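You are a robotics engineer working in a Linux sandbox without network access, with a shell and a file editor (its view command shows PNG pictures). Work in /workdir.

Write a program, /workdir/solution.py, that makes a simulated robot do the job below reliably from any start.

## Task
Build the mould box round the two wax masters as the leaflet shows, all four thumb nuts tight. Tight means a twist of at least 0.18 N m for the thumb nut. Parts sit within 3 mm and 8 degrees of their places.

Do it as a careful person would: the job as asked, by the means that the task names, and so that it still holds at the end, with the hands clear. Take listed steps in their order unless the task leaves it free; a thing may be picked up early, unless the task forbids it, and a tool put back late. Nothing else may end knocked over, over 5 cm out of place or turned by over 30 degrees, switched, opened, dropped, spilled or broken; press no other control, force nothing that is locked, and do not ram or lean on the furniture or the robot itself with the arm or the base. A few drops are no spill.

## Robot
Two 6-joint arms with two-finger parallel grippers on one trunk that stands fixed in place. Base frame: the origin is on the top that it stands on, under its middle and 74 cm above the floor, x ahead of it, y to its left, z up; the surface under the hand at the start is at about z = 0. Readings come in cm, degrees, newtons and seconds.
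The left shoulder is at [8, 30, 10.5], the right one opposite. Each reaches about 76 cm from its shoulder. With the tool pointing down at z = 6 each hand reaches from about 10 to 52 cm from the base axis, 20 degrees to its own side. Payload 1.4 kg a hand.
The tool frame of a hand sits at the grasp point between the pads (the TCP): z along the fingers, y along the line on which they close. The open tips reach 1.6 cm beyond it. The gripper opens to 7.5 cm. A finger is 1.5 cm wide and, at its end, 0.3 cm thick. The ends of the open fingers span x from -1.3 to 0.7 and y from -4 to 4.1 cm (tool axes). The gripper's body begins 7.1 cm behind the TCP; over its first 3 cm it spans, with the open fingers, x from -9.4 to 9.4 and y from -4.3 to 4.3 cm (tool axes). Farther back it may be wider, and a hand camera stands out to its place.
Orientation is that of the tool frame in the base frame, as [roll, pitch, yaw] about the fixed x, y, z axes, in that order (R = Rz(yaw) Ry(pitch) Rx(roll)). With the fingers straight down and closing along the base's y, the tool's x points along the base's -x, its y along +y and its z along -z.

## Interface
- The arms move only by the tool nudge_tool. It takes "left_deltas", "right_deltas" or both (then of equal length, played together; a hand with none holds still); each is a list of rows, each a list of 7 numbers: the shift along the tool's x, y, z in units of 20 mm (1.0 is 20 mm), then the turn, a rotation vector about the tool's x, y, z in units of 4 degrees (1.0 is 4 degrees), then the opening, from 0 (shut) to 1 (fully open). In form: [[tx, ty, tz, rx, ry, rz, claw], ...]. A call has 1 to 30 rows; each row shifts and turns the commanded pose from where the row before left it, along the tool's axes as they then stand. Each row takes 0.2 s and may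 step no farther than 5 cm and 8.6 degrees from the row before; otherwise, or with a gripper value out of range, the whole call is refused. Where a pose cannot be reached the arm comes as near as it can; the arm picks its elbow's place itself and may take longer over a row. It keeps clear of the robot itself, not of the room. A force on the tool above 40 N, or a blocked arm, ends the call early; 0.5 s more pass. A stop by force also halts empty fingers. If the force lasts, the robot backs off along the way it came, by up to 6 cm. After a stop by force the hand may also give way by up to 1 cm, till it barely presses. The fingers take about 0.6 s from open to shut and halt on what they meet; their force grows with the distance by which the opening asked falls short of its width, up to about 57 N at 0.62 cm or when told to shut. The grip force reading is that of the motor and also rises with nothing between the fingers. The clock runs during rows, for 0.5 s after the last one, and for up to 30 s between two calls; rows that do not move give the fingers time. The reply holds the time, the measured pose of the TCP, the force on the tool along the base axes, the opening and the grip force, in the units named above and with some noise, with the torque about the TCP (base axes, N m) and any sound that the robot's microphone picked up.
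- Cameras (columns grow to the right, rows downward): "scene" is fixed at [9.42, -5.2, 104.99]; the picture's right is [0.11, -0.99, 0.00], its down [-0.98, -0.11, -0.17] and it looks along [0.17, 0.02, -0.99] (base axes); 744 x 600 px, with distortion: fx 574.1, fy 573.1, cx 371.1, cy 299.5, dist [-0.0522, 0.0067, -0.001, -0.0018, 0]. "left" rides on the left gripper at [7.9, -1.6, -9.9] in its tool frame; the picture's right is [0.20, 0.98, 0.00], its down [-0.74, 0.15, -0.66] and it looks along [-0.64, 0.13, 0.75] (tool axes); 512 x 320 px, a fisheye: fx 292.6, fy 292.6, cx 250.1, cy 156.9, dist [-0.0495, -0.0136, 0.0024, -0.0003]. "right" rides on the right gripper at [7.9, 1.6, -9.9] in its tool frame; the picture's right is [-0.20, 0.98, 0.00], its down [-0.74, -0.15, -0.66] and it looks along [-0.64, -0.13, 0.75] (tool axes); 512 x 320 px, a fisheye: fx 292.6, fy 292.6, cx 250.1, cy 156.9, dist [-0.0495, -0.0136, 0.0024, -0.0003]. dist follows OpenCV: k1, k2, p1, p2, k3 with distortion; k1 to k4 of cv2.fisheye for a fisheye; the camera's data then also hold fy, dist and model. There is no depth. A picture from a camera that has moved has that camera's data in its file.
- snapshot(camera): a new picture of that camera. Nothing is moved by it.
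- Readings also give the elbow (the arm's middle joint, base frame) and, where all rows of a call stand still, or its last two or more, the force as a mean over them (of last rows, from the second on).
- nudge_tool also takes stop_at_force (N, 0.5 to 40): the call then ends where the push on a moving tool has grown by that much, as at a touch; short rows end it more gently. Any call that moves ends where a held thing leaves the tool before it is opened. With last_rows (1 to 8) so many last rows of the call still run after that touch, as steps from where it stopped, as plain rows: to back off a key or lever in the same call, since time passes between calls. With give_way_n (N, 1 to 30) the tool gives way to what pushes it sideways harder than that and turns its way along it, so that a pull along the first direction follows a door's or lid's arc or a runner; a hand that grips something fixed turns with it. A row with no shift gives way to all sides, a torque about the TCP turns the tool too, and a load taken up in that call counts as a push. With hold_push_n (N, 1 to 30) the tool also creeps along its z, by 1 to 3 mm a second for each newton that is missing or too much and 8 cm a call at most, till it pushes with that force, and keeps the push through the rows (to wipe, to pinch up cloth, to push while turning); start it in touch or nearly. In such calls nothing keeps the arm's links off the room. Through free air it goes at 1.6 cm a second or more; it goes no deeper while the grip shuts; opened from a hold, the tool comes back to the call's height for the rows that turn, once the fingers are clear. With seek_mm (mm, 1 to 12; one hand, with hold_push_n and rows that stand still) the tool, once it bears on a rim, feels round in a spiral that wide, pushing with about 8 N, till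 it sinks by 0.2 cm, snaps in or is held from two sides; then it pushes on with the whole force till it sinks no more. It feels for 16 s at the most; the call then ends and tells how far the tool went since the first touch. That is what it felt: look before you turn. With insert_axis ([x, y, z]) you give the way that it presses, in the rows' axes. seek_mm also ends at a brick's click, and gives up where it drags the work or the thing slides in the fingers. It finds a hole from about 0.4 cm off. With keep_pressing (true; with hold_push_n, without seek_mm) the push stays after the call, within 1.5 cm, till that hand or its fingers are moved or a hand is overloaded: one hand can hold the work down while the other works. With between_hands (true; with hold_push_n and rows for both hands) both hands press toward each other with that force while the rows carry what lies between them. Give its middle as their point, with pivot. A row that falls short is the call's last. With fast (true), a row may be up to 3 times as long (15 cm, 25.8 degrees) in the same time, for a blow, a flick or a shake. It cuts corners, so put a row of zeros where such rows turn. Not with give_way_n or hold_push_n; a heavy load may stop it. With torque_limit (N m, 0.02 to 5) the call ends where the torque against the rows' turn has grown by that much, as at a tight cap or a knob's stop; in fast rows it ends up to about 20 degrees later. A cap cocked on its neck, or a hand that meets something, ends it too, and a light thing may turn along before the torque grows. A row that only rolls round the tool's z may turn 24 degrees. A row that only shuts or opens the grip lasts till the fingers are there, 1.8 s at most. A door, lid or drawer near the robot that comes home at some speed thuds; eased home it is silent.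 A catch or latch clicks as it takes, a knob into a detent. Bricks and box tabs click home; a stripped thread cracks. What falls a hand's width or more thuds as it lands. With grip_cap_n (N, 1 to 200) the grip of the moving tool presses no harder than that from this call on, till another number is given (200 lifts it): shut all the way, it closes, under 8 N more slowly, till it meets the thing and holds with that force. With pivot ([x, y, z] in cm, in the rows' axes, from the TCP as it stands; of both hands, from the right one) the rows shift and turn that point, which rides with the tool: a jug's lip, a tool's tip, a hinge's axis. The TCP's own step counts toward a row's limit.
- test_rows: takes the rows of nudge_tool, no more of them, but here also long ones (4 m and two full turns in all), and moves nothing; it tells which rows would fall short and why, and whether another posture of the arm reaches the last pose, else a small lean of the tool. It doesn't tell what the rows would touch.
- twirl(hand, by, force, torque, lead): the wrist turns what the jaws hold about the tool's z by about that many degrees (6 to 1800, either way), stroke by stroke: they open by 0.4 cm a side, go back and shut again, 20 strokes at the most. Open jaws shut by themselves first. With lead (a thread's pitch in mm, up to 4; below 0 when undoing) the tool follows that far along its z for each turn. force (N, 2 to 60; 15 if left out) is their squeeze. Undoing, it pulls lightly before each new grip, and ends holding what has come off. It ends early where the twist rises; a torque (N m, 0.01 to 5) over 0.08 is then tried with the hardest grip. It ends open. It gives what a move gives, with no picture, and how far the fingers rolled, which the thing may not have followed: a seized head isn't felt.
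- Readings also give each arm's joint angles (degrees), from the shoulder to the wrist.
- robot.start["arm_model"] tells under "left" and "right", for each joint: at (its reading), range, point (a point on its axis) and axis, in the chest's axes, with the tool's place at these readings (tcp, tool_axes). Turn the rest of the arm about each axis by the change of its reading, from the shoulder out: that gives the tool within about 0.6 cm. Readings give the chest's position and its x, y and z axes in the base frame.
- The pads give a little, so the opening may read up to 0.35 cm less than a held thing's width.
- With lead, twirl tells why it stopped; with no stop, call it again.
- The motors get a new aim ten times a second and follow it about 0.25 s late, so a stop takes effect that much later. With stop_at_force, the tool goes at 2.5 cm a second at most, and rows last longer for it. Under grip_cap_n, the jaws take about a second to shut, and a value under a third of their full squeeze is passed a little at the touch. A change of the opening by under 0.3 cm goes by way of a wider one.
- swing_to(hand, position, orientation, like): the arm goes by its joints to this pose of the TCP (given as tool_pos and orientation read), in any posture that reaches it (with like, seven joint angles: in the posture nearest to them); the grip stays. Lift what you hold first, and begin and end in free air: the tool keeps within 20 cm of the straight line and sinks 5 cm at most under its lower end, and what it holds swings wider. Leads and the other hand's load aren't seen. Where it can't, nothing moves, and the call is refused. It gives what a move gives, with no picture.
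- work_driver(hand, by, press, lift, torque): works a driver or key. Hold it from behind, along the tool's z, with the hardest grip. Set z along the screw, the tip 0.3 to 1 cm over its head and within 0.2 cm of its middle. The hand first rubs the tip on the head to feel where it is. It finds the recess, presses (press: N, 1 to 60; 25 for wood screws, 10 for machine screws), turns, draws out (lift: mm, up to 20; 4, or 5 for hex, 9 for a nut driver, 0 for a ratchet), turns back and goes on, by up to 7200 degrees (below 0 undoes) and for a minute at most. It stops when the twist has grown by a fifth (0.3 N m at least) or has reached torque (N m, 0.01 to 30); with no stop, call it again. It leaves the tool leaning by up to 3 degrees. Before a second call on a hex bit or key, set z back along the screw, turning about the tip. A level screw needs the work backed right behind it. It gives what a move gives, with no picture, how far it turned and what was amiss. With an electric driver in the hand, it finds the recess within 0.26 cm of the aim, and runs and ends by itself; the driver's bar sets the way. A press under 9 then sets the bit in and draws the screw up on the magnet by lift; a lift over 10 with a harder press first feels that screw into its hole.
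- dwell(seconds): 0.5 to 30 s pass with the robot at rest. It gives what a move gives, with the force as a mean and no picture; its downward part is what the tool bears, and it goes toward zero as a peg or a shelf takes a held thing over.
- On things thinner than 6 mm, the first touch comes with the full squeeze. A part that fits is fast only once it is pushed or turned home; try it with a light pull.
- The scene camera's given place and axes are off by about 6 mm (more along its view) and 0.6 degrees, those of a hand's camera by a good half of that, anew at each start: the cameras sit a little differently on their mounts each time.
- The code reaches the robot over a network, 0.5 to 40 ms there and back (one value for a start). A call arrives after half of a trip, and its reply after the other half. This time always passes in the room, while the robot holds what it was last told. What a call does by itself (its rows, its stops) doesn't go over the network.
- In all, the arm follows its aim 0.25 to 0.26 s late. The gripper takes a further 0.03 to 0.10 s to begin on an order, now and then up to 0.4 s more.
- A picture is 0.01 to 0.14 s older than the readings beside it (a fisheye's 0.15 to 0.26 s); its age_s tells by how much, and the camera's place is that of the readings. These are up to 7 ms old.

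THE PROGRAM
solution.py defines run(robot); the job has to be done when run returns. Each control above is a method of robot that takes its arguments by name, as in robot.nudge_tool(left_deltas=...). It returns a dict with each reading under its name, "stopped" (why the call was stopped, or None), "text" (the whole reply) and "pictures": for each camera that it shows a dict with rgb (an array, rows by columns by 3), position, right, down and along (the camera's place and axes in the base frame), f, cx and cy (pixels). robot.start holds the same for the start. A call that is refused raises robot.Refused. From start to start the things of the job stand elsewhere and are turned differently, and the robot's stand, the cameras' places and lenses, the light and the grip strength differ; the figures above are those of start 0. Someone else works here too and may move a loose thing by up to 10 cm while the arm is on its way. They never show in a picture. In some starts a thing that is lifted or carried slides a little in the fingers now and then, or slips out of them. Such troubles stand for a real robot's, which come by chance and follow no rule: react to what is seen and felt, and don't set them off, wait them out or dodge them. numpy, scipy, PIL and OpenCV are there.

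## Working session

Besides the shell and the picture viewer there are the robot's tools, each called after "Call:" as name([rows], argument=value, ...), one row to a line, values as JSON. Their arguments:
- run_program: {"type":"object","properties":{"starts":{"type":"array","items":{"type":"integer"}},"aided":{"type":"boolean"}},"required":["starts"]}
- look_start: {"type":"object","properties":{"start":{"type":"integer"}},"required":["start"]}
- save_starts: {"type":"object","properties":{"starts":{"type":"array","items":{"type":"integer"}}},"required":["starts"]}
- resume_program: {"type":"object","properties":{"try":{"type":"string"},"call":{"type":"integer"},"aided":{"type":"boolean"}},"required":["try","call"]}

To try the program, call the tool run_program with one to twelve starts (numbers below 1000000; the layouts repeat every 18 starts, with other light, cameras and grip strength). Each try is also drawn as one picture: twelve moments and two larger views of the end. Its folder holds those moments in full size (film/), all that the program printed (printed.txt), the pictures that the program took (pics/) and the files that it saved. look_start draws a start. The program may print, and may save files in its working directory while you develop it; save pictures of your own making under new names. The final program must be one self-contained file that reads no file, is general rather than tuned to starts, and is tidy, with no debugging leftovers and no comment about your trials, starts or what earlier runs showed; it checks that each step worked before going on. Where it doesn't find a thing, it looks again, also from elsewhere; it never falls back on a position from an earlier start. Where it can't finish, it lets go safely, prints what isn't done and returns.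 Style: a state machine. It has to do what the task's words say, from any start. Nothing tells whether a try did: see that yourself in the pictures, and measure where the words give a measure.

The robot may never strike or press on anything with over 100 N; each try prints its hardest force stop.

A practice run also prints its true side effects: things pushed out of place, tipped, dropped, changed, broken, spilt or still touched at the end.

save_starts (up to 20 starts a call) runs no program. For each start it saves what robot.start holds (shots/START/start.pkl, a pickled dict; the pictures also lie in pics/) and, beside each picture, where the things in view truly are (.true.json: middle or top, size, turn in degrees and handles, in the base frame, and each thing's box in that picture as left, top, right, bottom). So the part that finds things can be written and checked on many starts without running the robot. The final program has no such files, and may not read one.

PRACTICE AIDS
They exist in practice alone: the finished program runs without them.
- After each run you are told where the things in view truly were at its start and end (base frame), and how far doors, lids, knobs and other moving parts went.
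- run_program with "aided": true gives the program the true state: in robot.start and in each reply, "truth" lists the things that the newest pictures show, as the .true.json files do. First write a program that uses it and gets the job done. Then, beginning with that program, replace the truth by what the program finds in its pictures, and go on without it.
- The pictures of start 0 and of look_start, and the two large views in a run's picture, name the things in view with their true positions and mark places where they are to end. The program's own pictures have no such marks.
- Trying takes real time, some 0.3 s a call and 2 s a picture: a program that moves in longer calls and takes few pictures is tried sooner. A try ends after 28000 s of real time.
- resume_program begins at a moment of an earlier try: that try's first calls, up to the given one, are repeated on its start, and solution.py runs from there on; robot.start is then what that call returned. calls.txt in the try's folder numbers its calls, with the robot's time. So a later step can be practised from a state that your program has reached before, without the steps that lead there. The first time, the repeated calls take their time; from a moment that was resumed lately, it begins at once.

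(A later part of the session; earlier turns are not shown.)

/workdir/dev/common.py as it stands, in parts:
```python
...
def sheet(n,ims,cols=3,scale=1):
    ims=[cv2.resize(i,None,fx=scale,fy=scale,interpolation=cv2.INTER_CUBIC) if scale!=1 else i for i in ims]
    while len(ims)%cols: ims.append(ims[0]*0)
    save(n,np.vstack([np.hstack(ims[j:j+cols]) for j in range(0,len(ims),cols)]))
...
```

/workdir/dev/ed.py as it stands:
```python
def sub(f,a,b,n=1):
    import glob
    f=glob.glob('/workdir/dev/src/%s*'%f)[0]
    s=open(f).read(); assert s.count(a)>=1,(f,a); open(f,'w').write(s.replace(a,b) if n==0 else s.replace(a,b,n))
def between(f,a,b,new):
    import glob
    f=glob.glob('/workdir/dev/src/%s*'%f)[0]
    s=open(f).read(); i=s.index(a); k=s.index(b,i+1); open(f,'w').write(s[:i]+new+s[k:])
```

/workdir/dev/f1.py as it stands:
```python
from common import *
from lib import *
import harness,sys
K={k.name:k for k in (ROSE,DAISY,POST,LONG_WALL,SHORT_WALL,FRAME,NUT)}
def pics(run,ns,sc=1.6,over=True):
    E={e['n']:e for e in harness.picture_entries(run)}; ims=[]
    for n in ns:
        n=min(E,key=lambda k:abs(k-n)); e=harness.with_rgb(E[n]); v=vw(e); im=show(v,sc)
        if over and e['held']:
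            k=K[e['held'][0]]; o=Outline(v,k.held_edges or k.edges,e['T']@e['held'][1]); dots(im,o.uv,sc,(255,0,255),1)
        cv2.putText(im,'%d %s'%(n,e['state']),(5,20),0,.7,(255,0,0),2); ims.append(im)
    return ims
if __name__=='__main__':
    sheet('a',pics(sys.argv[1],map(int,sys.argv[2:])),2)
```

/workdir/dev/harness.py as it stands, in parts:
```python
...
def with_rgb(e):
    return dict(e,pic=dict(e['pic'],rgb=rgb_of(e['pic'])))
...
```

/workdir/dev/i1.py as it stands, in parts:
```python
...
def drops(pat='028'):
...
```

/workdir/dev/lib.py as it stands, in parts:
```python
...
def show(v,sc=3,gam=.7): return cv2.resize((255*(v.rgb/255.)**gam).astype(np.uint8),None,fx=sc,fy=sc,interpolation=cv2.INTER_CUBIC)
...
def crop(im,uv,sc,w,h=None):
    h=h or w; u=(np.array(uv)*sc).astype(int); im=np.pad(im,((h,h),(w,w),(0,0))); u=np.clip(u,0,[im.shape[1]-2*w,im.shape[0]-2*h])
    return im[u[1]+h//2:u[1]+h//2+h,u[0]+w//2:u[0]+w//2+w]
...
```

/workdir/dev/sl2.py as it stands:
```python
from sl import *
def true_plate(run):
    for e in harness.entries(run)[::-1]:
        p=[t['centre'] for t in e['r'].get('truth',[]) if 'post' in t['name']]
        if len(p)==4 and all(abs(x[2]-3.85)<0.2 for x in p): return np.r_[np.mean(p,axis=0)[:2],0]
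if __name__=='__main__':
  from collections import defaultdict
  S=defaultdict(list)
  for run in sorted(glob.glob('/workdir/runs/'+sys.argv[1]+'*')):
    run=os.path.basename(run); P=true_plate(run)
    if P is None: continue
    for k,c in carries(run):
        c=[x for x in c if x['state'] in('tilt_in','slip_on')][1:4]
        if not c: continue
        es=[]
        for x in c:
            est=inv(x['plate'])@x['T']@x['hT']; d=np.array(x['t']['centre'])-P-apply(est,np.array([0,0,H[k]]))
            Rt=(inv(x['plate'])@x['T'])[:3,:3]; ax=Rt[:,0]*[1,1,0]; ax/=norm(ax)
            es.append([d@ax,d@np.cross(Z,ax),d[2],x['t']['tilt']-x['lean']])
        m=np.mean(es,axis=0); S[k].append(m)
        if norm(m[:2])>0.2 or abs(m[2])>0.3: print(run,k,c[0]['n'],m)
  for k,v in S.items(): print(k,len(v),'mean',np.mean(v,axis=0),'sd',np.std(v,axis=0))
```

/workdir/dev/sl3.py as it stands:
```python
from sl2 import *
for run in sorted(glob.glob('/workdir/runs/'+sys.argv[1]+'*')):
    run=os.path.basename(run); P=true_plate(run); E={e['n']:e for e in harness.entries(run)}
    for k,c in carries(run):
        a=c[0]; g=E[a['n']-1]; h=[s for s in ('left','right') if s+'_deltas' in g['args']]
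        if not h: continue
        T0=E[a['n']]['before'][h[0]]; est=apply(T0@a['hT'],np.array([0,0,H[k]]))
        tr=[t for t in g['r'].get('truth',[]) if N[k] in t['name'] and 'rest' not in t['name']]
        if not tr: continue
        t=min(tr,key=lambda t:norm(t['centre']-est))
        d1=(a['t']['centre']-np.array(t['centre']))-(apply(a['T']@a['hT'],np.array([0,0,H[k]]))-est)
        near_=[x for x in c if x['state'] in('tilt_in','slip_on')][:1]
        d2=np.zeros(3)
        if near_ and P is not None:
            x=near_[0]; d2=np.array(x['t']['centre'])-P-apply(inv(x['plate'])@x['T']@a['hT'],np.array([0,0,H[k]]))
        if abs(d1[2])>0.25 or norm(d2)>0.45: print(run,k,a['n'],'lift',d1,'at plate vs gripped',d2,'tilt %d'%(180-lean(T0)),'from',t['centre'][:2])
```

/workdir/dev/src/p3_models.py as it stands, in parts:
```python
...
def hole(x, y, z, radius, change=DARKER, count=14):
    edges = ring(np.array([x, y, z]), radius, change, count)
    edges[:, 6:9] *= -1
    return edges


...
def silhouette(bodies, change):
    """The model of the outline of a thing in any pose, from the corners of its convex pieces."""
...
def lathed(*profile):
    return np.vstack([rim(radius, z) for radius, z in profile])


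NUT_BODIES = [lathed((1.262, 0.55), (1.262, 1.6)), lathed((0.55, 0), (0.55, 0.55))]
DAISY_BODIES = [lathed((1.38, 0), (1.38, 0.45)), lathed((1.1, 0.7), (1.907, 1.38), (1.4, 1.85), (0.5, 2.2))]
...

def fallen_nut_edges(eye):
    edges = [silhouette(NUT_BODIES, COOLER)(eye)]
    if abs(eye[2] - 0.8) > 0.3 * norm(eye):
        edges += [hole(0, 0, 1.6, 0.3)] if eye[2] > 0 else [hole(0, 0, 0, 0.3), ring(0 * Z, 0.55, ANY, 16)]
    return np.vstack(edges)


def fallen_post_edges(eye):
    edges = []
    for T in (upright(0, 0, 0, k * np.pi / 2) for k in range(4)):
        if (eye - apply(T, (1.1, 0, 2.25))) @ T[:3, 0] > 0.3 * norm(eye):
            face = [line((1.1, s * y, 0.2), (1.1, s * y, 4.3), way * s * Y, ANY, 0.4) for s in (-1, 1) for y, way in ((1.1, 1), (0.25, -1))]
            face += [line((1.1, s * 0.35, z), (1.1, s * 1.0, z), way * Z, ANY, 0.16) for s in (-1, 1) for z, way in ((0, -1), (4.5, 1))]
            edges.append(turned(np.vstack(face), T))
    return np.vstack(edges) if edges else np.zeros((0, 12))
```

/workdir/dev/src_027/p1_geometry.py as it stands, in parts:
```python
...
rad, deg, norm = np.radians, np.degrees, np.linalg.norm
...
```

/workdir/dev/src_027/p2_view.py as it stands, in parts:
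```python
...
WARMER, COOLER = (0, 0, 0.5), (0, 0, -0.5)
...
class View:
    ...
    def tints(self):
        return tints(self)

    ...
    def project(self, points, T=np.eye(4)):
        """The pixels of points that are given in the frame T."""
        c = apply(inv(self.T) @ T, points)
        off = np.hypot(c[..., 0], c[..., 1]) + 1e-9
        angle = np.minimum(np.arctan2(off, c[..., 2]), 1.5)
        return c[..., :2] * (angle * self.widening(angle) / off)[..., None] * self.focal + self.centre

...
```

```bash
cd /workdir/dev; sed -n 201,630p src/p8*
```

```text
        return [upright(x, y) for x, y, _ in sorted(places, key=lambda place: norm(place[:2] - (22, 0)))]

    def relay(self, thing, takes, seat, puts, most):
        """A task that brings a thing to where a grip for its seat can be had, at most at this cost for both; or None."""
        if seat.kind is not thing.kind or thing.kind in WALLS:
            return None
        found = []
        for T in self.free_places(thing)[:40]:
            task = self.join(thing, takes, self.puts(thing.kind, T, but=thing))
            self.things.remove(thing)
            onward = task and self.join(thing, self.takes(Thing(thing.kind, T)), puts, seat)
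            self.things.append(thing)
            if onward:
                found.append((task.cost + onward.cost, task))
                if len(found) == 4:
                    break
        return min(found + [(most, None)], key=lambda option: option[0])[1]

    # ---- fetching ----

    def approach(self):
        """Goes over the thing and sees whether it is still there."""
        task = self.task
        arm, thing, planned = self.use(task.arm), task.thing, task.tool
        self.arm = arm
        arm.set_gap(thing.kind.width + thing.kind.room)
        self.travel(arm, backed(arm, planned, 6))
        arm.settle(backed(arm, planned, 6), within=0.2, tries=2)
        view = self.view(self.shoot(arm))
        thing.trust = 0.0
        self.notice(view)
        if thing not in self.things or not self.locate(arm, view, thing, 20):
            self.lose(thing, thing.place)
            raise Trouble("the %s is not where it was" % thing.kind.name)
        if not near(planned, task.tool, 2.5, 15) or taking_strain(arm, thing.kind, task.tool, self.obstacles(arm, thing)) == np.inf:
            raise Trouble("the %s lies otherwise than planned" % thing.kind.name)
        return self.grip

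    def grip(self):
        task, arm = self.task, self.arm
        thing, kind = task.thing, task.thing.kind
        if not near(arm.T, backed(arm, task.tool, 6), 0.5, 4):
            self.expect(arm.slide(backed(arm, task.tool, 5)))
        self.expect(arm.slide(within_reach(arm, task.tool)))
        arm.settle(within_reach(arm, task.tool), within=0.1, tries=2)
        if not self.locate(arm, self.view(self.shoot(arm)), thing, 10):
            raise Trouble("the %s is not between the fingers" % kind.name)
        arm.settle(within_reach(arm, task.tool), within=0.1, tries=2)
        off = inv(arm.T) @ task.tool
        arm.send([arm.command] * 5, gap=0, grip_cap_n=kind.squeeze)
        note("gap", arm.gap, "off", off[:3, 3])  # dev
        if abs(arm.gap - kind.width) > 0.4:
            arm.set_gap(kind.width + kind.room)
            raise Trouble("the fingers missed the %s" % kind.name)
        turn = inv(task.frame) @ thing.T
        task.gripped = pose(ry(np.arctan2(off[0, 2], off[2, 2])), off[:3, 3] * [1, 0, 1]) @ inv(task.hold) @ turn
        task.goal = task.goal @ turn
        self.things.remove(thing)
        self.held = Thing(kind, task.gripped)
        return self.lift

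    def lift(self):
        arm = self.arm
        above = within_reach(arm, moved(arm.T, 2 * Z))
        self.expect(arm.trace(straight(arm.T, above, 1) + straight(above, backed(arm, above, 4.5))))
        self.check_hold(self.shoot(arm))
        return self.carry

    def holding(self):
        return abs(self.arm.gap - self.held.kind.width) < (0.25 if self.held.kind in WALLS else 0.6)

    def pinches(self, T):
        """Whether the held thing, if it lay at T, would still be between the fingertips."""
        return min(box.at(T).distance(apply(self.arm.T, 1.3 * Z)[None])[0] for box in self.held.kind.boxes) < 0.3

    def check_hold(self, shot):
        """Measures how the thing lies in the fingers, also if it has slid."""
        task, arm, held = self.task, self.arm, self.held
        if not self.holding():
            raise Trouble("the %s has left the fingers" % held.kind.name)
        view, A = self.view(shot), carry_over(held.T)

        def fit(guess, doubt, search, start):
            return fit_edges(view, held.kind.held_edges or held.kind.edges, guess, A @ doubt @ A.T, search, (6, 4, 3, 2, 2), view.hiders, start)

        firm = spread([0.15, 0.05, 0.08 if held.kind in WALLS else 0.15], [0.7, 0.7, 4 if held.kind is ROSE else 0.7])
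        stayed = fit(arm.T @ task.gripped, firm, 0, arm.T @ held.T)
        pad, turns = pose(None, 0.8 * Z), (0, 9, -9, 18, -18) if stayed.agreement < 0.7 else (0,)
        guesses = [moved(arm.T @ pad @ pose(ry(rad(turn))) @ inv(pad) @ task.gripped, -depth * Z)
                   for turn in turns for depth in np.arange(-0.5, 3.1, 0.5)]
        fits = [fit(guess, firm + spread([0.2, 0, 0.25], [0, 3, 0]), search, None) for guess in guesses if self.pinches(guess) for search in (0, 15)]
        slid = max((fit for fit in fits if self.pinches(fit.T)), key=lambda fit: fit.agreement, default=stayed)
        for f in (stayed, slid):  # dev
            d = step_between(np.eye(4), inv(arm.T) @ f.T @ inv(task.gripped))  # dev
            note("  in hand %.2f share %.2f" % (f.agreement, f.share), (inv(arm.T) @ f.T - task.gripped)[:3, 3], deg(d[3:]), "gap", arm.gap)  # dev
        if slid.agreement > max(0.45, stayed.agreement + 0.12):
            held.T = task.gripped = inv(arm.T) @ slid.T
            note("SLID")  # dev
        elif stayed.agreement > 0.35:
            held.T = inv(arm.T) @ stayed.T

    def tool_for(self, shift=(0, 0, 0)):
        """The tool's pose at which the held thing is at its goal, shifted."""
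        return moved(self.calibration.plate @ self.task.goal, shift) @ inv(self.held.T)

    def height(self):
        """Of the held thing above its goal."""
        note("   at", (inv(self.calibration.plate) @ self.arm.T @ self.held.T - self.task.goal)[:3, 3], "lean %.1f" % lean(self.arm.T @ self.held.T), self.arm.reply[self.arm.side + "_ft_force"], "gap", self.arm.gap)  # dev
        return (self.arm.T @ self.held.T)[2, 3] - self.task.goal[2, 3]

    def to_clear(self):
        """By how much the held thing has to rise to be clear of its seat."""
        lowest = min(box.at(self.arm.T).bounds[0][2] for box in self.held.boxes)
        return max(1.0, self.task.goal[2, 3] + self.held.kind.rise - lowest)

    def take_aim(self):
        shot = self.shoot(self.arm)
        if not self.sight(self.arm, shot):
            self.sight(self.arm, shot, 12)
        self.check_hold(shot)

    def carry(self):
        task, kind = self.task, self.held.kind
        self.travel(self.arm, self.tool_for(kind.rise * Z) if task.seat else within_reach(self.arm, self.tool_for(6 * Z)))
        if not task.seat:
            return self.set_down
        self.take_aim()
        return self.tilt_in if kind in WALLS else self.slip_on

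    # ---- putting ----

    def set_down(self):
        """Puts the thing on the table."""
        arm = self.arm
        shot = self.shoot(arm)
        self.check_hold(shot)
        self.expect(arm.slide(self.tool_for(0.6 * Z)))
        arm.lead(self.tool_for(0.6 * Z), [self.tool_for(z * Z) for z in (0.2, -0.2, -0.6)])
        self.height()  # dev
        T = arm.T @ self.held.T
        self.things.append(Thing(self.held.kind, upright(*T[:2, 3], self.task.goal[2, 3], heading(T))))
        self.let_go(6)
        return self.choose

    def let_go(self, rise):
        arm = self.arm
        arm.set_gap(self.held.kind.width + 0.9)
        self.held = None
        self.expect(arm.slide(within_reach(arm, moved(arm.T, rise * Z))))

    def slip_on(self):
        """Lowers a part with a hole over its pin or studs, aiming anew each time that it is held up."""
        arm, kind, seat = self.arm, self.held.kind, self.task.seat
        entry = kind.entry - seat.proud
        for aim in AIMS:
            def at(z):
                return self.tool_for(z * Z + rz(heading(arm_pose)) @ np.r_[aim, 0])

            arm_pose = arm.T
            self.expect(arm.slide(at(entry + 0.6)))
            self.take_aim()
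            arm.settle(at(entry + 0.5), self.held.place)
            self.height()  # dev
            arm.steer(at(entry + 0.5), [at(entry + z) for z in (0.2, -0.1, -0.4)], self.held.place)
            self.height()  # dev
            self.expect(arm.lead(at(entry - 0.4), [at(entry - 0.9)]))
            if kind is NUT:
                if self.height() < 0.35 and self.start_thread(at(entry - 0.9)):
                    return self.release
            elif self.height() < entry - 0.3 and self.push_home(at, entry - 0.9):
                return self.release
            self.shoot(arm)  # dev
            note("RETRY")  # dev
        raise Trouble("the %s does not go on" % kind.name)

    def push_home(self, at, start):
        """Lowers a part that has entered its guides, through the poses at(height); harder if it sticks."""
        arm = self.arm
        self.expect(arm.lead(at(start), [at(z) for z in np.linspace(start - 0.2, -0.7, 3 + int(abs(start) * 1.5))]))
        if self.height() < 0.3:
            return True
        self.expect(arm.lead(at(-0.7), [at(max(-0.7, self.height() - 1))]))
        self.check_hold(self.shoot(arm))
        if lean(arm.T @ self.held.T) > 6 or self.height() > self.held.kind.caught:
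            return False
        self.expect(arm.lead(at(max(-0.7, self.height() - 1)), [at(z) for z in (-0.7, -1.3, -1.9, -1.9, -1.3, -0.5)]))
        return True

    def start_thread(self, start):
        """Turns the nut on its stud under a light push, and tries it with a light pull."""
        arm, sweep, axis = self.arm, self.task.sweep, pose(None, (self.calibration.plate @ self.task.goal)[:3, 3])
        poses = [axis @ pose(rz(-sweep * share)) @ inv(axis) @ start for share in eased(int(deg(sweep) / 11) + 2)]
        self.expect(arm.lead(start, poses, fast=True))
        before = self.height()
        note("   twist", arm.twist)  # dev
        arm.lead(poses[-1], [moved(poses[-1], z * Z) for z in (0.8, 1.5, 1.5)])
        if self.height() - before < 0.6:
            arm.lead(moved(poses[-1], 1.5 * Z), [moved(poses[-1], 0.5 * Z)])
            return True
        self.expect(arm.slide(moved(arm.T, Z)))
        self.expect(arm.trace([axis @ pose(rz(sweep * share)) @ inv(axis) @ arm.T for share in eased(int(deg(sweep) / 5) + 2)]))
        return False

    def tilt_in(self):
        """Sets the wall's near corner in its groove, pushes it along, levels the wall and lowers it."""
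        arm, held = self.arm, self.held
        half = held.kind.boxes[0].half[0]
        for inset, aside in WALL_AIMS:
            goal = self.calibration.plate @ self.task.goal
            end = np.copysign(1, (inv(goal) @ arm.T)[0, 0])
            corner, tilt = np.array([end * half, 0, 0]), 0.95 / (2 * half)

            def at(inward, z, share):
                return goal @ pose(ry(end * tilt * share), corner + (-end * inward, aside * share, z)) @ pose(None, -corner) @ inv(held.T)

            point, free = apply(held.T, corner), arm.push
            self.expect(arm.lead(arm.T, [at(inset, 4.95, 1)]))
            arm.settle(at(inset, 4.95, 1), point, within=0.06)
            arm.steer(at(inset, 4.95, 1), [at(inset, z, 1) for z in (4.6, 4.25, 3.9)], point)
            note("   corner", apply(inv(goal) @ arm.T @ held.T, corner) - corner)  # dev
            self.shoot(arm)  # dev
            arm.lead(at(inset, 3.9, 1), [at(-0.35, 3.9, 1)])
            arm.steer(at(-0.35, 3.9, 1), [at(-0.35, 3.9, 0.4), at(-0.35, 3.7, 0), at(0, 3.2, 0)], point, 0)
            if self.height() + 0.15 * (arm.push - free) < 4.3 and self.push_home(lambda z: at(0, z, 0), 3.2):
                return self.release
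            self.shoot(arm)  # dev
            note("RETRY")  # dev
            self.expect(arm.slide(moved(arm.T, self.to_clear() * Z)))
            self.take_aim()
        raise Trouble("the %s does not go in" % held.kind.name)

    def release(self):
        if not self.holding():
            raise Trouble("the %s has left the fingers" % self.held.kind.name)
        self.let_go(self.held.kind.rise)
        return self.inspect

    def fit_seated(self, shot):
        """The pose of the part in or over its seat."""
        kind = self.task.seat.kind
        self.sight(self.arm, shot)
        view, goal = self.view(shot), self.calibration.plate @ self.task.goal
        doubt = spread([0.1, 0.06, 0.3], [1, 2, 1]) if kind in WALLS else spread([0.12, 0.12, 0.2], [1.5, 1.5, 10 if kind is ROSE else 2])
        fit = max((fit_edges(view, kind.edges, moved(goal, z * Z), doubt, 0, (6, 4, 3, 2, 2), view.hiders)
                   for z in np.arange(0, kind.caught + 1, 0.5)), key=lambda fit: fit.agreement - 0.05 * (fit.T - goal)[2, 3])
        note("PLACED %s %.2f share %.2f" % (kind.name, fit.agreement, fit.share), (fit.T - goal)[:3, 3], "lean %.1f" % lean(fit.T))  # dev
        return fit

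    def inspect(self):
        """Sees that a part sits in its seat, if need be from other sides. A wall's height shows only from the side."""
        task, arm, kind = self.task, self.arm, self.task.seat.kind
        goal = self.calibration.plate @ task.goal
        if kind in WALLS:
            aside = [moved(arm.T, by * SIDES[arm.side] * arm.T[:3, 1]) for by in (-3.5, 6.5)]
            self.expect(arm.slide(max(aside, key=lambda T: min(arm.joints(T)[1], 3))))
        fits = map(self.fit_seated, chain([self.shoot(arm)], self.looks_at(arm, goal[:3, 3] + 2 * Z, 3)))
        fit = next((fit for fit in fits if fit.agreement > 0.5 and fit.share > 0.25), None)
        if fit is None:
            self.lose(task.thing, goal[:3, 3])
            raise Trouble("the %s is not in its seat" % kind.name)
        if (fit.T - goal)[2, 3] > 0.45 and kind is not NUT:
            task.failures += 1
            if task.failures < 4:
                self.press_down(fit.T)
                return self.inspect
            print("The %s does not sink into its seat." % kind.name)
            return self.finish
        task.seat.filled = True
        return self.choose

    def press_down(self, T):
        """Pushes on a part at T with the tips of the fingers, on both sides of a post's stud."""
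        arm, task, kind = self.arm, self.task, self.task.seat.kind
        tool = T @ inv(task.gripped)
        top = np.r_[tool[:2, 3], max(box.at(T).bounds[1][2] for box in kind.boxes)]
        tool = moved(tool, top - apply(tool, 1.6 * Z))
        arm.set_gap(1.2 if kind is POST else 0.1)
        above = moved(tool, 4 * Z)
        self.travel(arm, above)
        self.expect(arm.slide(moved(tool, 0.5 * Z)))
        arm.lead(arm.T, [moved(tool, z * Z) for z in np.linspace(0, task.goal[2, 3] - T[2, 3] - 1.2, 8)])
        self.expect(arm.slide(above))
        arm.set_gap(kind.width + 0.9)

    # ---- tightening ----

    def reach_nut(self):
        """Sets the open fingers round a loose nut, with the hand and lean that can turn it farthest."""
        seat = min((seat for seat in self.seats if seat.filled and seat.loose), key=lambda seat: norm(self.pose_of(seat)[:3, 3] - self.arm.T[:3, 3]))
        nut, tasks = Thing(NUT, self.pose_of(seat)), []
        seat.filled = False
        for arm, tilt in product(self.arms.values(), (0, 10, 20, 30)):
            hold = tool_pose(SPIN_HEIGHT * Z, 0, tilt)
            first, last = spin_range(arm, (self.calibration.plate @ seat.T)[:3, 3], hold, self.obstacles(arm))
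            sweep = min(first - last, 2 * np.pi if seat.proud else 2.0)
            tasks.append(Task(2 * tilt + 30 * (arm is not self.arm) - deg(sweep), arm, nut, hold, (first + last + sweep) / 2, seat.T, seat, sweep))
        seat.filled = True
        task = self.task = min(tasks, key=lambda task: task.cost)
        note("spin", task.arm.side, "tilt %d" % (180 - lean(task.hold)), deg(task.yaw), deg(task.sweep))  # dev
        arm = self.arm = self.use(task.arm)
        arm.set_gap(SPIN_GAP)
        self.travel(arm, moved(self.round_nut(0), 3 * Z))
        self.sight(arm, self.shoot(arm))
        self.expect(arm.slide(self.round_nut(0)))
        arm.settle(self.round_nut(0), within=0.1, tries=2)
        return self.spin if seat.proud else self.tighten

    def round_nut(self, turn):
        """The tool's pose at the nut, so far into its clockwise sweep."""
        return upright(*self.pose_of(self.task.seat)[:3, 3], self.task.yaw - turn) @ self.task.hold

    def turn_to(self, turn, pace=15, **options):
        """Sweeps the hand round the nut at pace degrees a row. Returns why it was stopped, or None."""
        middle = self.task.sweep / 2
        now = middle - heading(inv(self.round_nut(middle) @ inv(self.task.hold)) @ self.arm.T @ inv(self.task.hold))
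        shares = eased(int(deg(abs(turn - now)) / pace) + 2)
        return self.arm.trace([self.round_nut(now + (turn - now) * share) for share in shares], fast=True, **options)

    def measure_nut(self):
        """Corrects by how much the nut stands above its seat."""
        seat = self.task.seat
        seat.filled = False
        view = self.view(self.shoot(self.arm))
        seat.filled = True
        fit = fit_edges(view, nut_edges, self.pose_of(seat), spread([0.05, 0.05, 0.3], [1, 1, 1]), 6, (5, 3, 2, 2))
        note("   nut %.2f" % fit.agreement, (fit.T - self.calibration.plate @ seat.T)[:3, 3])  # dev
        if fit.agreement > 0.45:
            seat.proud = max(0.0, (seat.proud + fit.T[2, 3] - seat.T[2, 3]) / 2)

    def spin(self):
        """Runs the nut down stroke by stroke, with a light grip, till the twist begins to rise."""
        task, arm, seat = self.task, self.arm, self.task.seat
        twists = []
        for _ in range(int(1.6 * THREAD_START / THREAD_PITCH * 2 * np.pi / task.sweep) + 2):
            stopped = self.turn_to(task.sweep, 15 if seat.proud > 0.2 else 8, free=False, gap=0, grip_cap_n=SPIN_SQUEEZE, torque_limit=SNUG_TWIST)
            twists.append(arm.twist)
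            note("   stroke", arm.twist, "gap", arm.gap, arm.T[:3, 3] - self.round_nut(0)[:3, 3], arm.reply[arm.side + "_ft_force"], arm.reply["clock"])  # dev
            if abs(arm.gap - NUT.width) > 0.4:
                raise Trouble("the fingers came off the nut")
            seat.proud = max(0.0, seat.proud - (0 if stopped else THREAD_PITCH * task.sweep / (2 * np.pi)))
            self.expect(self.turn_to(0, gap=SPIN_GAP))
            self.measure_nut()
            if seat.proud < 0.25 and (stopped or abs(twists[-1] - np.median(twists)) > SNUG_TWIST):
                return self.tighten
        raise Trouble("the nut does not run down")

    def tighten(self):
        """Turns the nut with the hardest grip, a little at a time, till its twist is well over what is asked."""
        task, arm, seat = self.task, self.arm, self.task.seat
        start, frees = max(0.2, task.sweep / 2 - 0.5), []
        self.expect(self.turn_to(start - 0.18))
        for turn in (start - 0.12, start - 0.06, start):
            self.expect(arm.trace([self.round_nut(turn)], free=False))
            frees.append(arm.twist)
        arm.send([arm.command] * 4, gap=0, grip_cap_n=200)
        twists = [0.0]
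        for turn in np.arange(start, task.sweep, rad(4))[1:20]:
            self.expect(arm.trace([self.round_nut(turn)], free=False))
            twists.append(arm.twist - np.mean(frees))
            note("   tighten %.0f %.2f" % (deg(turn - start), twists[-1]), frees, "turned %.1f" % deg(step_between(self.round_nut(start), arm.T)[5]), arm.gap)  # dev
            if twists[-1] > TIGHT_TWIST or abs(arm.gap - NUT.width) > 0.4:
                break
        gripped = abs(arm.gap - NUT.width) < 0.4
        arm.set_gap(SPIN_GAP)
        if not gripped:
            raise Trouble("the fingers came off the nut")
        if twists[-1] < TIGHT_TWIST:
            task.failures += 1
            if task.failures > 8:
                raise Trouble("the nut does not get tight")
            self.expect(self.turn_to(0))
            return self.spin if twists[-1] < SNUG_TWIST else self.tighten
        seat.proud, seat.loose = 0.0, False
        self.measure_nut()  # dev
        seat.proud = 0.0  # dev
        self.expect(arm.slide(moved(arm.T, 3 * Z)))
        return self.choose

    def doubt_nuts(self):
        """Has the earlier nuts tried again, since a later one may have drawn the frame down."""
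        for seat in self.steps[-1]:
            seat.loose = seat is not self.task.seat
        self.retried = True
        return self.choose

    # ---- when a step has not worked ----

    def recover(self):
        """Brings the hand up into free air, and goes on from what it then holds."""
        arm, task = self.arm, self.task
        self.shoot(arm)  # dev
        if not self.plate_known:
            return self.survey
        if self.held and not self.holding():
            if task.seat and norm((arm.T - self.tool_for())[:2, 3]) < 1.5:
                self.let_go(self.to_clear())
                return self.inspect
            self.lose(task.thing, arm.T[:3, 3])
        elif task and not self.held:
            self.shunned.append((arm.side, task.tool))
        if not self.held and arm.claw == 0:
            arm.set_gap(SPIN_GAP)
        if arm.T[2, 3] < 14:
            arm.slide(within_reach(arm, moved(arm.T, min(6, 14 - arm.T[2, 3]) * Z)))
        if not self.held:
            return self.choose
        task.failures += 1
        if task.seat and task.failures > 1 and self.held.kind not in WALLS:
            task.goal, task.seat = inv(self.calibration.plate) @ task.thing.T, None
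        return self.carry

    def finish(self):
        """Parks the arms and tells what is left undone."""
        for arm in (self.arm, self.other(self.arm)):
            try:
                self.park(arm)
            except Trouble:
                pass
        left = [seat.kind.name for seat in self.seats if not seat.done]
        print("Not done: " + ", ".join(left) if left else "The mould box is built and its nuts are tight.")


def run(robot):
    job = Job(robot)
    state = job.survey
    while state:
        state = job.step(state)
```

```bash
cd /workdir/dev; cat i1.py; echo ------; cat i2.py; echo ------; cat x_drop.py; echo ------; cat lib.py; echo -----; cat harness.py
```

```text
from f1 import *
import re,glob
def drops(pat='028'):
    out=[]
    for run in sorted(glob.glob('/workdir/runs/%s_*'%pat)):
        run=os.path.basename(run); E=harness.picture_entries(run)
        for l in open('/workdir/runs/%s/trace.txt'%run):
            m=re.match(r'(\d+) DROP (.*?) \[(.*?)\] (.*)',l)
            if m:
                n=int(m.group(1)); out.append(dict(run=run,n=n,kind=m.group(2),at=np.array(m.group(3).split(),float),t=eval(m.group(4)),pics=[e for e in E if e['n']<=n and e['state']=='carry'][-3:]))
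    return out
if __name__=='__main__':
    D=sorted(drops(),key=lambda d:d['kind']); last=None
    for d in D:
        t=d['t']
        if d['kind']!=last: print('\n'+d['kind'],end=': '); last=d['kind']
        print('(%s %d z%.0f: tilt %s z %.1f)'%(d['run'][9:],d['n'],d['at'][2],t['tilt'],t['centre'][2]) if t else None,end=' ')
    ims=[]
    for d in D:
        if d['t'] and (d['t']['tilt']>5):
            for e in d['pics'][:2]:
                v=vw(harness.with_rgb(e)); w=200; sc=1.0 if 'wall' in d['kind'] else 2.2
                im=crop(show(v,sc),v.project(np.array([d['t']['centre']]))[0],sc,w); cv2.putText(im,'%s %d %d'%(d['run'][9:],d['n'],d['t']['tilt']),(3,15),0,.5,(255,0,0),1); ims.append(im)
    print(len(ims)); sheet('a',ims,8)
------
from i1 import *
import time
KN={k.name:k for k in (ROSE,DAISY,POST,NUT)}
ims=[]
for d in sorted(drops(),key=lambda d:(d['kind'],d['t']['tilt'])):
    if d['kind'] not in KN: continue
    part=KN[d['kind']]; t=d['t']; o=[]; t0=time.time(); fl=1.6 if t['foot_top_z'][0]>1 else 0
    for e in d['pics']:
        v=vw(harness.with_rgb(e)); c=np.array(t['centre']); tint={ROSE:'red',POST:'pale'}.get(part,'yellow')
        n,_,st,ce=cv2.connectedComponentsWithStats(cv2.morphologyEx(v.tints[tint].astype(np.uint8)&v.open,cv2.MORPH_CLOSE,np.ones((5,5))))
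        z=t['foot_top_z'][1] if part is POST else c[2]
        P=v.on_level(ce[1:],z); A=st[1:,4]*(norm(P-v.T[:3,3],axis=1)/v.focal[0])**2; dd=norm(P[:,:2]-c[:2],axis=1)+99*(A<1)
        if not len(dd) or dd.min()>3.5: o.append('-'); continue
        p=P[dd.argmin()]; R=[]
        for k in [part]+FALLEN[part]:
            turns={POST:(0,30,60),ROSE:(0,18,36,54)}.get(k,range(0,360//k.folds,30))
            R.append(max((fit_edges(v,k.edges,upright(*p[:2],fl,rad(y)),spread([1,1,.1],[.3,.3,12]),9,(5,3,2,2)) for y in turns),key=lambda f:f.agreement))
        o.append('A%.0f '%A[dd.argmin()]+' '.join('%02d'%(100*f.agreement) for f in R))
        i=int(np.argmax([f.agreement for f in R]))
        if t['tilt']>5 and len(o)<3: ims.append(cv2.resize(overlay(v,([part]+FALLEN[part])[i].edges,R[i].T,260,3),(200,200)))
    if t['tilt']>5 or 1: print(d['kind'][0],t['tilt'],' | '.join(o))
sheet('a',ims,8)
------
def drop_on_way(job, T, share, rng):
    """travels to T, opening the fingers a little on the way"""
    arm, r = job.arm, job.robot
    width = job.held.kind.width
    pts = np.vstack([hand_points(arm.side, round(arm.gap, 1))] + [b.points() for b in job.held.boxes])
    way = way_between(arm, T, pts, job.obstacles(arm) + [LOW_AIR])
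    if way is None: raise Trouble('no way to drop')
    class W:
        def __getattr__(s, n): return getattr(r, n)
        def nudge_tool(s, **k):
            rows = k[arm.side + '_deltas']
            for row in rows[int(share * len(rows)):]: row[6] = (width + 0.35) / FULL_GAP
            return r.nudge_tool(**k)
    arm.robot = W()
    try: arm.follow(way)
    finally: arm.robot = r
    arm.claw = (width + 0.35) / FULL_GAP

def x_choose(self):
    rng = self.rng = getattr(self, 'rng', None) or np.random.default_rng(int(self.calibration.x[-3] * 1000))
    order = [FRAME, NUT, POST, ROSE, DAISY, LONG_WALL, SHORT_WALL]
    for thing in sorted([t for t in self.things if t.kind in order], key=lambda t: rng.random()):
        takes = self.takes(thing)
        places = [T for T in self.free_places(thing) if 12 < T[0, 3] < 50 and abs(T[1, 3]) < 42 and 6 < norm(T[:2, 3] - thing.place[:2]) < 30]
        rng.shuffle(places)
        for T in places[:6]:
            self.task = self.join(thing, takes, self.puts(thing.kind, T, but=thing))
            if self.task: return self.approach
    return self.finish

def carry(self):
    arm, rng, kind = self.arm, self.rng, self.held.kind
    goal = (self.calibration.plate @ self.task.goal)[:3, 3]
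    drop_on_way(self, within_reach(arm, self.tool_for(rng.uniform(5, 10) * Z)), rng.uniform(0.45, 0.7), rng)
    at = (arm.T @ self.held.T)[:3, 3]; self.held = None
    arm.set_gap(FULL_GAP)
    def where():
        c = [t for t in self.robot.last.get('truth', []) if kind.name.split()[0] in t['name'] and kind.name.split()[-1] in t['name'] and 'rest' not in t['name']]
        c = [t for t in c if all(norm(np.array(t['centre'][:2]) - k.place[:2]) > 2.5 for k in self.things if k.kind is kind or k.kind.name == 'x' + kind.name)]
        return min(c, key=lambda t: norm(np.array(t['centre'][:2]) - at[:2]), default=None)
    t = where(); p = np.array(t['centre']) if t else goal
    for shot in self.looks_at(arm, p, 3): t = where() or t
    note('DROP', kind.name, at, t)
    if t: self.things.append(Thing(Kind('x' + kind.name, [drum(max(t['size']), 0, t['foot_top_z'][1])]), upright(*t['centre'][:2])))
    return self.choose
x_choose.__name__ = 'choose'
Job.choose, Job.carry = x_choose, carry
------
import glob,os
for _f in sorted(glob.glob('/workdir/dev/src/p*.py')):
    exec(compile(open(_f).read(),_f,'exec'))
np.set_printoptions(precision=2,suppress=True,linewidth=200)
def read(r,h): return pose(Rotation.from_euler('xyz',r[h+'_orientation'],degrees=True).as_matrix(),r[h+'_tool_pos'])
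def campose(p):
    u,_,vt=np.linalg.svd(np.array([p['right'],p['down'],p['along']]).T); return pose(u@vt,p['position'])
def show(v,sc=3,gam=.7): return cv2.resize((255*(v.rgb/255.)**gam).astype(np.uint8),None,fx=sc,fy=sc,interpolation=cv2.INTER_CUBIC)
def dots(im,uv,sc,col=(255,0,0),r=1):
    for u in (np.reshape(uv,(-1,2))+.5)*sc-.5:
        if np.abs(u).max()<9000: cv2.circle(im,(int(round(u[0])),int(round(u[1]))),r,col,-1)
    return im
def crop(im,uv,sc,w,h=None):
    h=h or w; u=(np.array(uv)*sc).astype(int); im=np.pad(im,((h,h),(w,w),(0,0))); u=np.clip(u,0,[im.shape[1]-2*w,im.shape[0]-2*h])
    return im[u[1]+h//2:u[1]+h//2+h,u[0]+w//2:u[0]+w//2+w]
def vw(e,cover=True):
    v=View(e['pic'],e['T']@e['mount'])
    if cover:
        for hl in finger_hulls(e['gap']): v.cover(hl,e['T'])
    return v
def rect(v,T,z,half,n=480,grid=.5,gam=.7):
    g=np.linspace(-half,half,n); P=np.stack(np.meshgrid(g,-g),-1); P=np.dstack([P,np.full((n,n),z)])
    uv=v.project(P,T).astype(np.float32); im=cv2.remap((255*(v.rgb/255.)**gam).astype(np.uint8),uv[...,0],uv[...,1],cv2.INTER_CUBIC)
    for a in np.arange(-int(half/grid),int(half/grid)+1)*grid:
        for b in np.arange(-int(half/grid),int(half/grid)+1)*grid:
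            cv2.circle(im,(int((a/half+1)/2*(n-1)),int((b/half+1)/2*(n-1))),2 if a==0 or b==0 else 1,(255,0,0),-1)
    return im
def overlay(v,model,T,w=320,sc=2.5,hiders=()):
    im=show(v,sc); o=Outline(v,model,T,hiders)
    if len(o.uv):
        q,tr=o.find(2.5); ok=(tr>.5)&(norm(q-o.uv,axis=1)<1.2)
        dots(im,o.uv[ok],sc,(255,0,255)); dots(im,o.uv[~ok],sc,(0,255,255))
    return crop(im,o.uv.mean(0) if len(o.uv) else (256,160),sc,w)
def note(*a): print(*a)
-----
"""development only: logs calls, checkpoints the job at each change of state"""
import pickle,glob,os,time,json,traceback
import numpy as np
class Rec:
    def __init__(s,robot,base=0): s.r=robot; s.start=robot.start; s.Refused=robot.Refused; s.n=base; s.job=None; s.state=''; s.f=open('log.pkl','wb'); s.clock=0
    def __getattr__(s,n):
        f=getattr(s.r,n)
        def g(**k):
            r=f(**k); s.last=r if 'truth' in r else getattr(s,'last',{}); s.n+=1; s.clock=r.get('clock',s.clock); j=s.job
            e=dict(n=s.n,call=n,args=k,r={a:b for a,b in r.items() if a!='pictures'},state=s.state)
            if j is not None:
                H=getattr(j,'held',None); e['held']=H and (H.kind.name,H.T); e['plate']=j.calibration.plate
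                if n=='snapshot' and k['camera'] in j.arms:
                    a=j.arms[k['camera']]; p=r['pictures'][a.side]; p['call']=s.n; p['run']=os.getcwd(); os.makedirs('own',exist_ok=True); np.save('own/%d.npy'%s.n,p['rgb'])
                    e.update(pic={a:b for a,b in p.items() if a!='rgb'},h=a.side,T=a.T,mount=a.mount,gap=a.gap,q=a.q,play=a.play,things=[(t.kind.name,t.T) for t in j.things])
                elif n!='snapshot': e['before']={h:a.T for h,a in j.arms.items()}
            pickle.dump(e,s.f); s.f.flush()
            if r.get('stopped'): s.note('  >>',str(r['stopped'])[:150])
            extra=[l for l in r['text'].split('\n') if n!='snapshot' and l and not l.startswith(('clock','left_','right_','chest','stops so far','left joints','right joints','stopped'))]
            if extra: s.note('  >>',' '.join(extra)[:120])
            return r
        return g
def rgb_of(p):
    return np.load('%s/own/%d.npy'%(p['run'],p['call']))
def dump(job,name,G):
    kinds={id(v):k for k,v in G.items() if type(v).__name__=='Kind'}
    class P(pickle.Pickler):
        def persistent_id(s,o):
            if isinstance(o,Rec): return ('robot',)
            if id(o) in kinds: return ('kind',kinds[id(o)])
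            if isinstance(o,dict) and 'rgb' in o and 'call' in o: return ('pic',{a:b for a,b in o.items() if a!='rgb'})
            if isinstance(o,type) and G.get(o.__name__) is o: return ('class',o.__name__)
        def reducer_override(s,o):
            if G.get(type(o).__name__) is type(o): return (object.__new__,(type(o),),o.__dict__)
            return NotImplemented
    P(open(name,'wb')).dump(job)
def restore(name,G,robot=None):
    class U(pickle.Unpickler):
        def persistent_load(s,i):
            if i[0]=='robot': return robot
            if i[0] in('kind','class'): return G[i[1]]
            return dict(i[1],rgb=rgb_of(i[1]))
    return U(open(name,'rb')).load()
def entries(run):
    f=open('/workdir/runs/%s/log.pkl'%run,'rb'); out=[]
    try:
        while 1: out.append(pickle.load(f))
    except Exception: return out
def picture_entries(run):
    return [e for e in entries(run) if 'pic' in e]
def with_rgb(e):
    return dict(e,pic=dict(e['pic'],rgb=rgb_of(e['pic'])))
def watch(G,robot,resume=None):
    """runs the job's states with logging; resume=(run,call)"""
    np.set_printoptions(precision=2,suppress=True,linewidth=200)
    r=Rec(robot,resume[1] if resume else 0); os.makedirs('ck',exist_ok=True); k=0
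    tr=open('trace.txt','w')
    def note(*a): print(r.n,*a,file=tr,flush=True)
    G['note']=r.note=note
    import builtins; shown=[0]
    def few(*a):
        shown[0]+=1
        if shown[0]<=5 or str(a[0]).startswith(('Not done','The mould')): builtins.print(*a)
    G['print']=few
    if resume:
        name=sorted(glob.glob('/workdir/runs/%s/ck/%04d_*'%resume))[resume[2] if len(resume)>2 else -1] if len(resume)==2 else sorted(glob.glob('/workdir/runs/%s/ck/%04d_*_%s'%resume))[-1]
        job=restore(name,G,r); state=getattr(job,os.path.basename(name).split('_',2)[2])
    else: job=G['Job'](r); state=job.survey
    r.job=job
    try:
        while state and r.clock<2000 and job.troubles<9:
            k+=1; r.state=state.__name__; note('==',r.state,'%.0f'%r.clock); dump(job,'ck/%04d_%03d_%s'%(r.n,k,r.state),G)
            state=job.step(state) if hasattr(job,'step') else state()
    except Exception: print(traceback.format_exc()[-900:])
    dump(job,'ck/%04d_%03d_end'%(r.n,k+1),G); print('clock %.0f cpu %.0f calls %d'%(r.clock,time.process_time(),r.n))
```

```bash
cd /workdir/dev; cat > i3.py <<'E'
from i1 import *
ims=[];up=[]
for d in drops():
    if d['kind']!='nut': continue
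    t=d['t']
    if t['tilt']>170 or (t['tilt']<3 and len(up)<12):
        for e in d['pics'][:3 if t['tilt']>170 else 1]:
            v=vw(harness.with_rgb(e)); c=np.array(t['centre'])
            n,_,st,ce=cv2.connectedComponentsWithStats(v.tints['yellow'].astype(np.uint8)&v.open)
            if n<2: continue
            u=v.project(c[None])[0]; k=1+np.argmin(norm(ce[1:]-u,axis=1)+999*(st[1:,4]<100))
            im=crop(show(v,4.5),ce[k],4.5,230); cv2.putText(im,'%s %d'%(d['run'][9:],t['tilt']),(3,15),0,.5,(255,0,0),1); (ims if t['tilt']>170 else up).append(im)
sheet('a',ims[:14]+up[:7],7)
E
python3 i3.py
```

```text
(no output)
```

View /workdir/v/a.png

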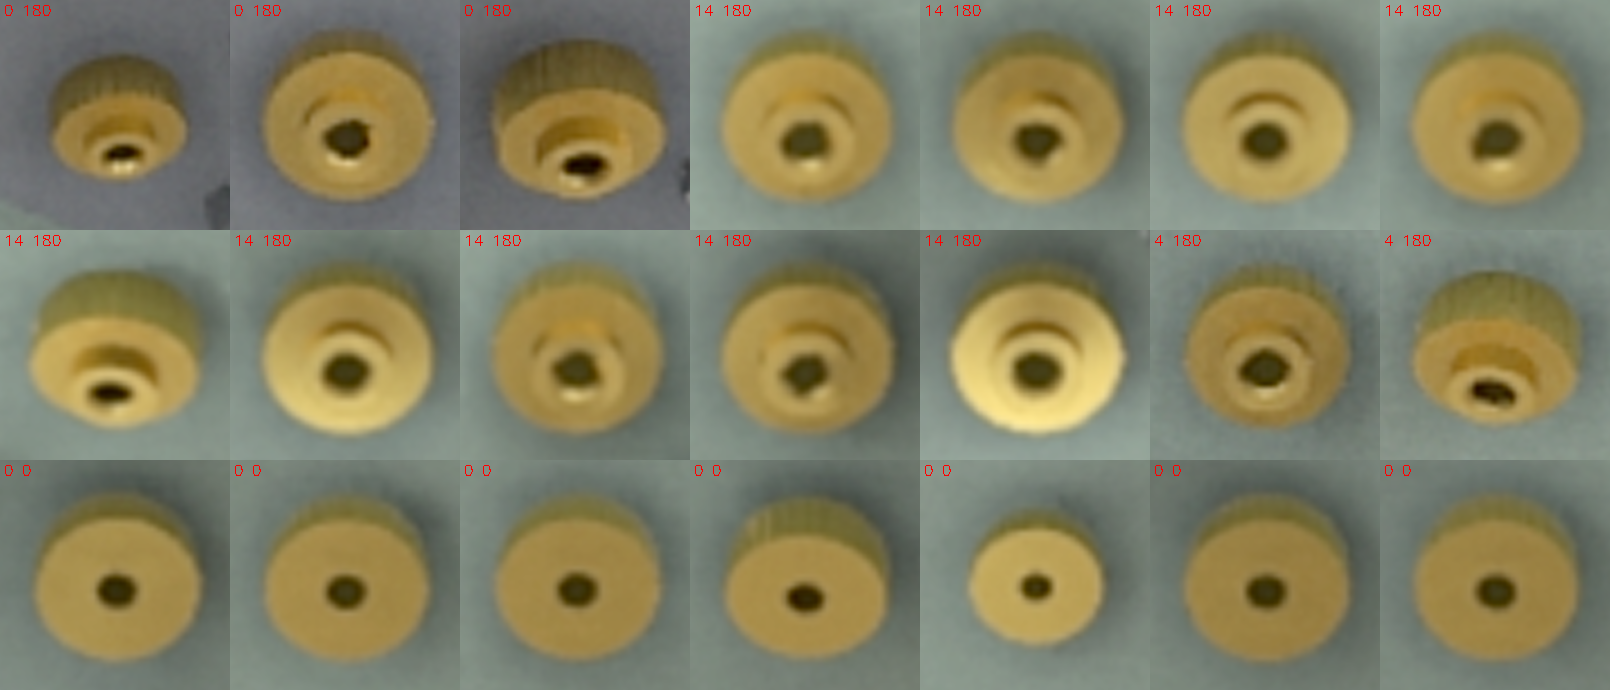

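```bash
cd /workdir/dev; python3 - <<'E'
from ed import *
sub('p3',"lathed((0.55, 0), (0.55, 0.55))]","lathed((0.65, 0), (0.65, 0.55))]")
between('p3',"def fallen_nut_edges","def fallen_post_edges",'''def fallen_nut_edges(eye):
    edges = [silhouette(NUT_BODIES, COOLER)(eye)]
    if abs(eye[2] - 0.8) > 0.3 * norm(eye):
        edges.append(hole(0, 0, 1.6, 0.3) if eye[2] > 0 else hole(0, 0, 0, 0.36, count=20))
    return np.vstack(edges)


''')
E
python3 i2.py | grep '^n' | awk '$2>5 || NR%5==0'
```

```text
n 0 A5 90 75 63 67 | A5 86 60 58 47 | A6 84 73 57 60
n 0 A5 94 71 57 57 | A5 84 58 58 29 | A5 91 74 57 61
n 0 A5 94 75 62 67 | A6 91 74 62 66 | A6 85 73 62 63
n 0 A6 89 76 60 65 | A5 85 62 59 41 | A6 90 75 61 62
n 0 A5 93 74 58 67 | A6 91 71 61 65 | A6 83 76 56 62
n 0 A5 91 71 65 52 | A5 72 58 48 38 | A6 84 68 66 46
n 38 A4 45 90 52 50 | A5 57 96 53 54 | A5 55 95 62 43
n 90 A4 49 69 82 43 | A5 46 58 79 41 | A3 41 40 91 36
n 90 A3 32 40 82 33 | A10 27 31 41 18 | A10 50 55 66 49
n 90 A4 48 53 76 48 | A5 43 72 82 44 | A4 39 41 87 39
n 90 A4 34 56 91 38 | A10 55 67 88 41 | A4 42 58 91 44
n 90 A4 50 55 93 40 | A5 55 69 97 39 | A3 40 47 86 33
n 180 A4 71 67 66 83 | A5 80 70 64 83 | A5 68 60 65 83
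n 180 A5 79 72 62 88 | A5 78 71 64 84 | A5 76 73 61 84
n 180 A5 79 78 61 84 | A5 68 61 56 82 | A5 75 75 64 87
n 180 A5 80 68 55 82 | A5 78 72 64 88 | A5 71 76 63 80
n 180 A5 84 74 67 82 | A5 68 65 61 84 | A5 85 73 69 85
```

```bash
cd /workdir/dev; cat > i4.py <<'E'
from i1 import *
ims=[]
for d in drops():
    if 'wall' not in d['kind'] or not d['t']: continue
    t=d['t']; print(d['run'],d['n'],d['kind'],t['tilt'],np.round(t['centre'],1),np.round(d['at'],1))
    for e in d['pics'][:2]:
        v=vw(harness.with_rgb(e)); c=np.array(t['centre']); u=v.project(c[None])[0]
        im=show(v,1); m=v.tints['yellow'].astype(np.uint8)
        cs,_=cv2.findContours(m,cv2.RETR_LIST,cv2.CHAIN_APPROX_NONE); cv2.drawContours(im,cs,-1,(255,0,255),1)
        im=crop(im,u,1,220); cv2.putText(im,'%s %d %d'%(d['run'][9:],d['n'],t['tilt']),(3,15),0,.5,(255,0,0),1); ims.append(im)
sheet('a',ims,7)
E
python3 i4.py; python3 sl3.py 026 | tail -30
```

```text
028_start0 135 long wall 90 [ 34.8 -37.2   0.2] [ 26.1 -40.9   8.9]
028_start0 219 short wall 90 [ 23.2 -25.9   0.2] [ 28.9 -26.1   6.1]
028_start0 242 long wall 90 [ 25.2 -37.8   0.2] [ 20.2 -41.1   8.6]
028_start0 325 short wall 90 [ 43.6 -17.    0.2] [ 47.  -11.2   9.2]
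028_start14 128 short wall 0 [ 25.3 -36.2   2.2] [ 23.  -38.1   8.3]
028_start14 149 long wall 0 [ 42.2 -34.8   2.2] [ 41.  -38.    5.8]
028_start14 384 short wall 90 [26.5 -9.2  1.8] [14.2  0.9  5.2]
028_start4 88 short wall 90 [ 40.8 -25.6   0.2] [ 40.9 -26.    8.1]
028_start4 107 long wall 87 [ 40.1 -37.7   0.6] [ 44.1 -40.8   9.2]
028_start4 150 short wall 90 [ 19.8 -19.7   0.2] [ 17.2 -20.    5.8]
028_start4 366 long wall 64 [ 28.5 -16.2   1.1] [17.  -8.   8.2]
028_start8 175 long wall 90 [ 29.9 -34.8   0.2] [ 20.2 -35.    5.8]
028_start8 201 short wall 90 [ 38.9 -40.9   0.2] [ 41.  -41.    9.3]
028_start8 335 short wall 90 [ 30.3 -37.2   0.6] [ 20.8 -41.2   9.9]
026_start18 post 217 lift [ 0.13  0.02 -1.52] at plate vs gripped [0. 0. 0.] tilt 19 from [45.4, 30.2]
026_start19 post 204 lift [-0.14 -0.06 -0.89] at plate vs gripped [-0.25 -0.08 -0.79] tilt 19 from [19.2, 17.1]
026_start24 post 125 lift [ 0.42 -0.42 -6.51] at plate vs gripped [0. 0. 0.] tilt 9 from [22.2, 14.5]
026_start24 post 141 lift [ 0.07 -0.14 -1.6 ] at plate vs gripped [0. 0. 0.] tilt 10 from [22.1, 14.8]
026_start24 nut 588 lift [-0.06  0.07 -1.08] at plate vs gripped [0. 0. 0.] tilt 10 from [51.7, 38.5]
```

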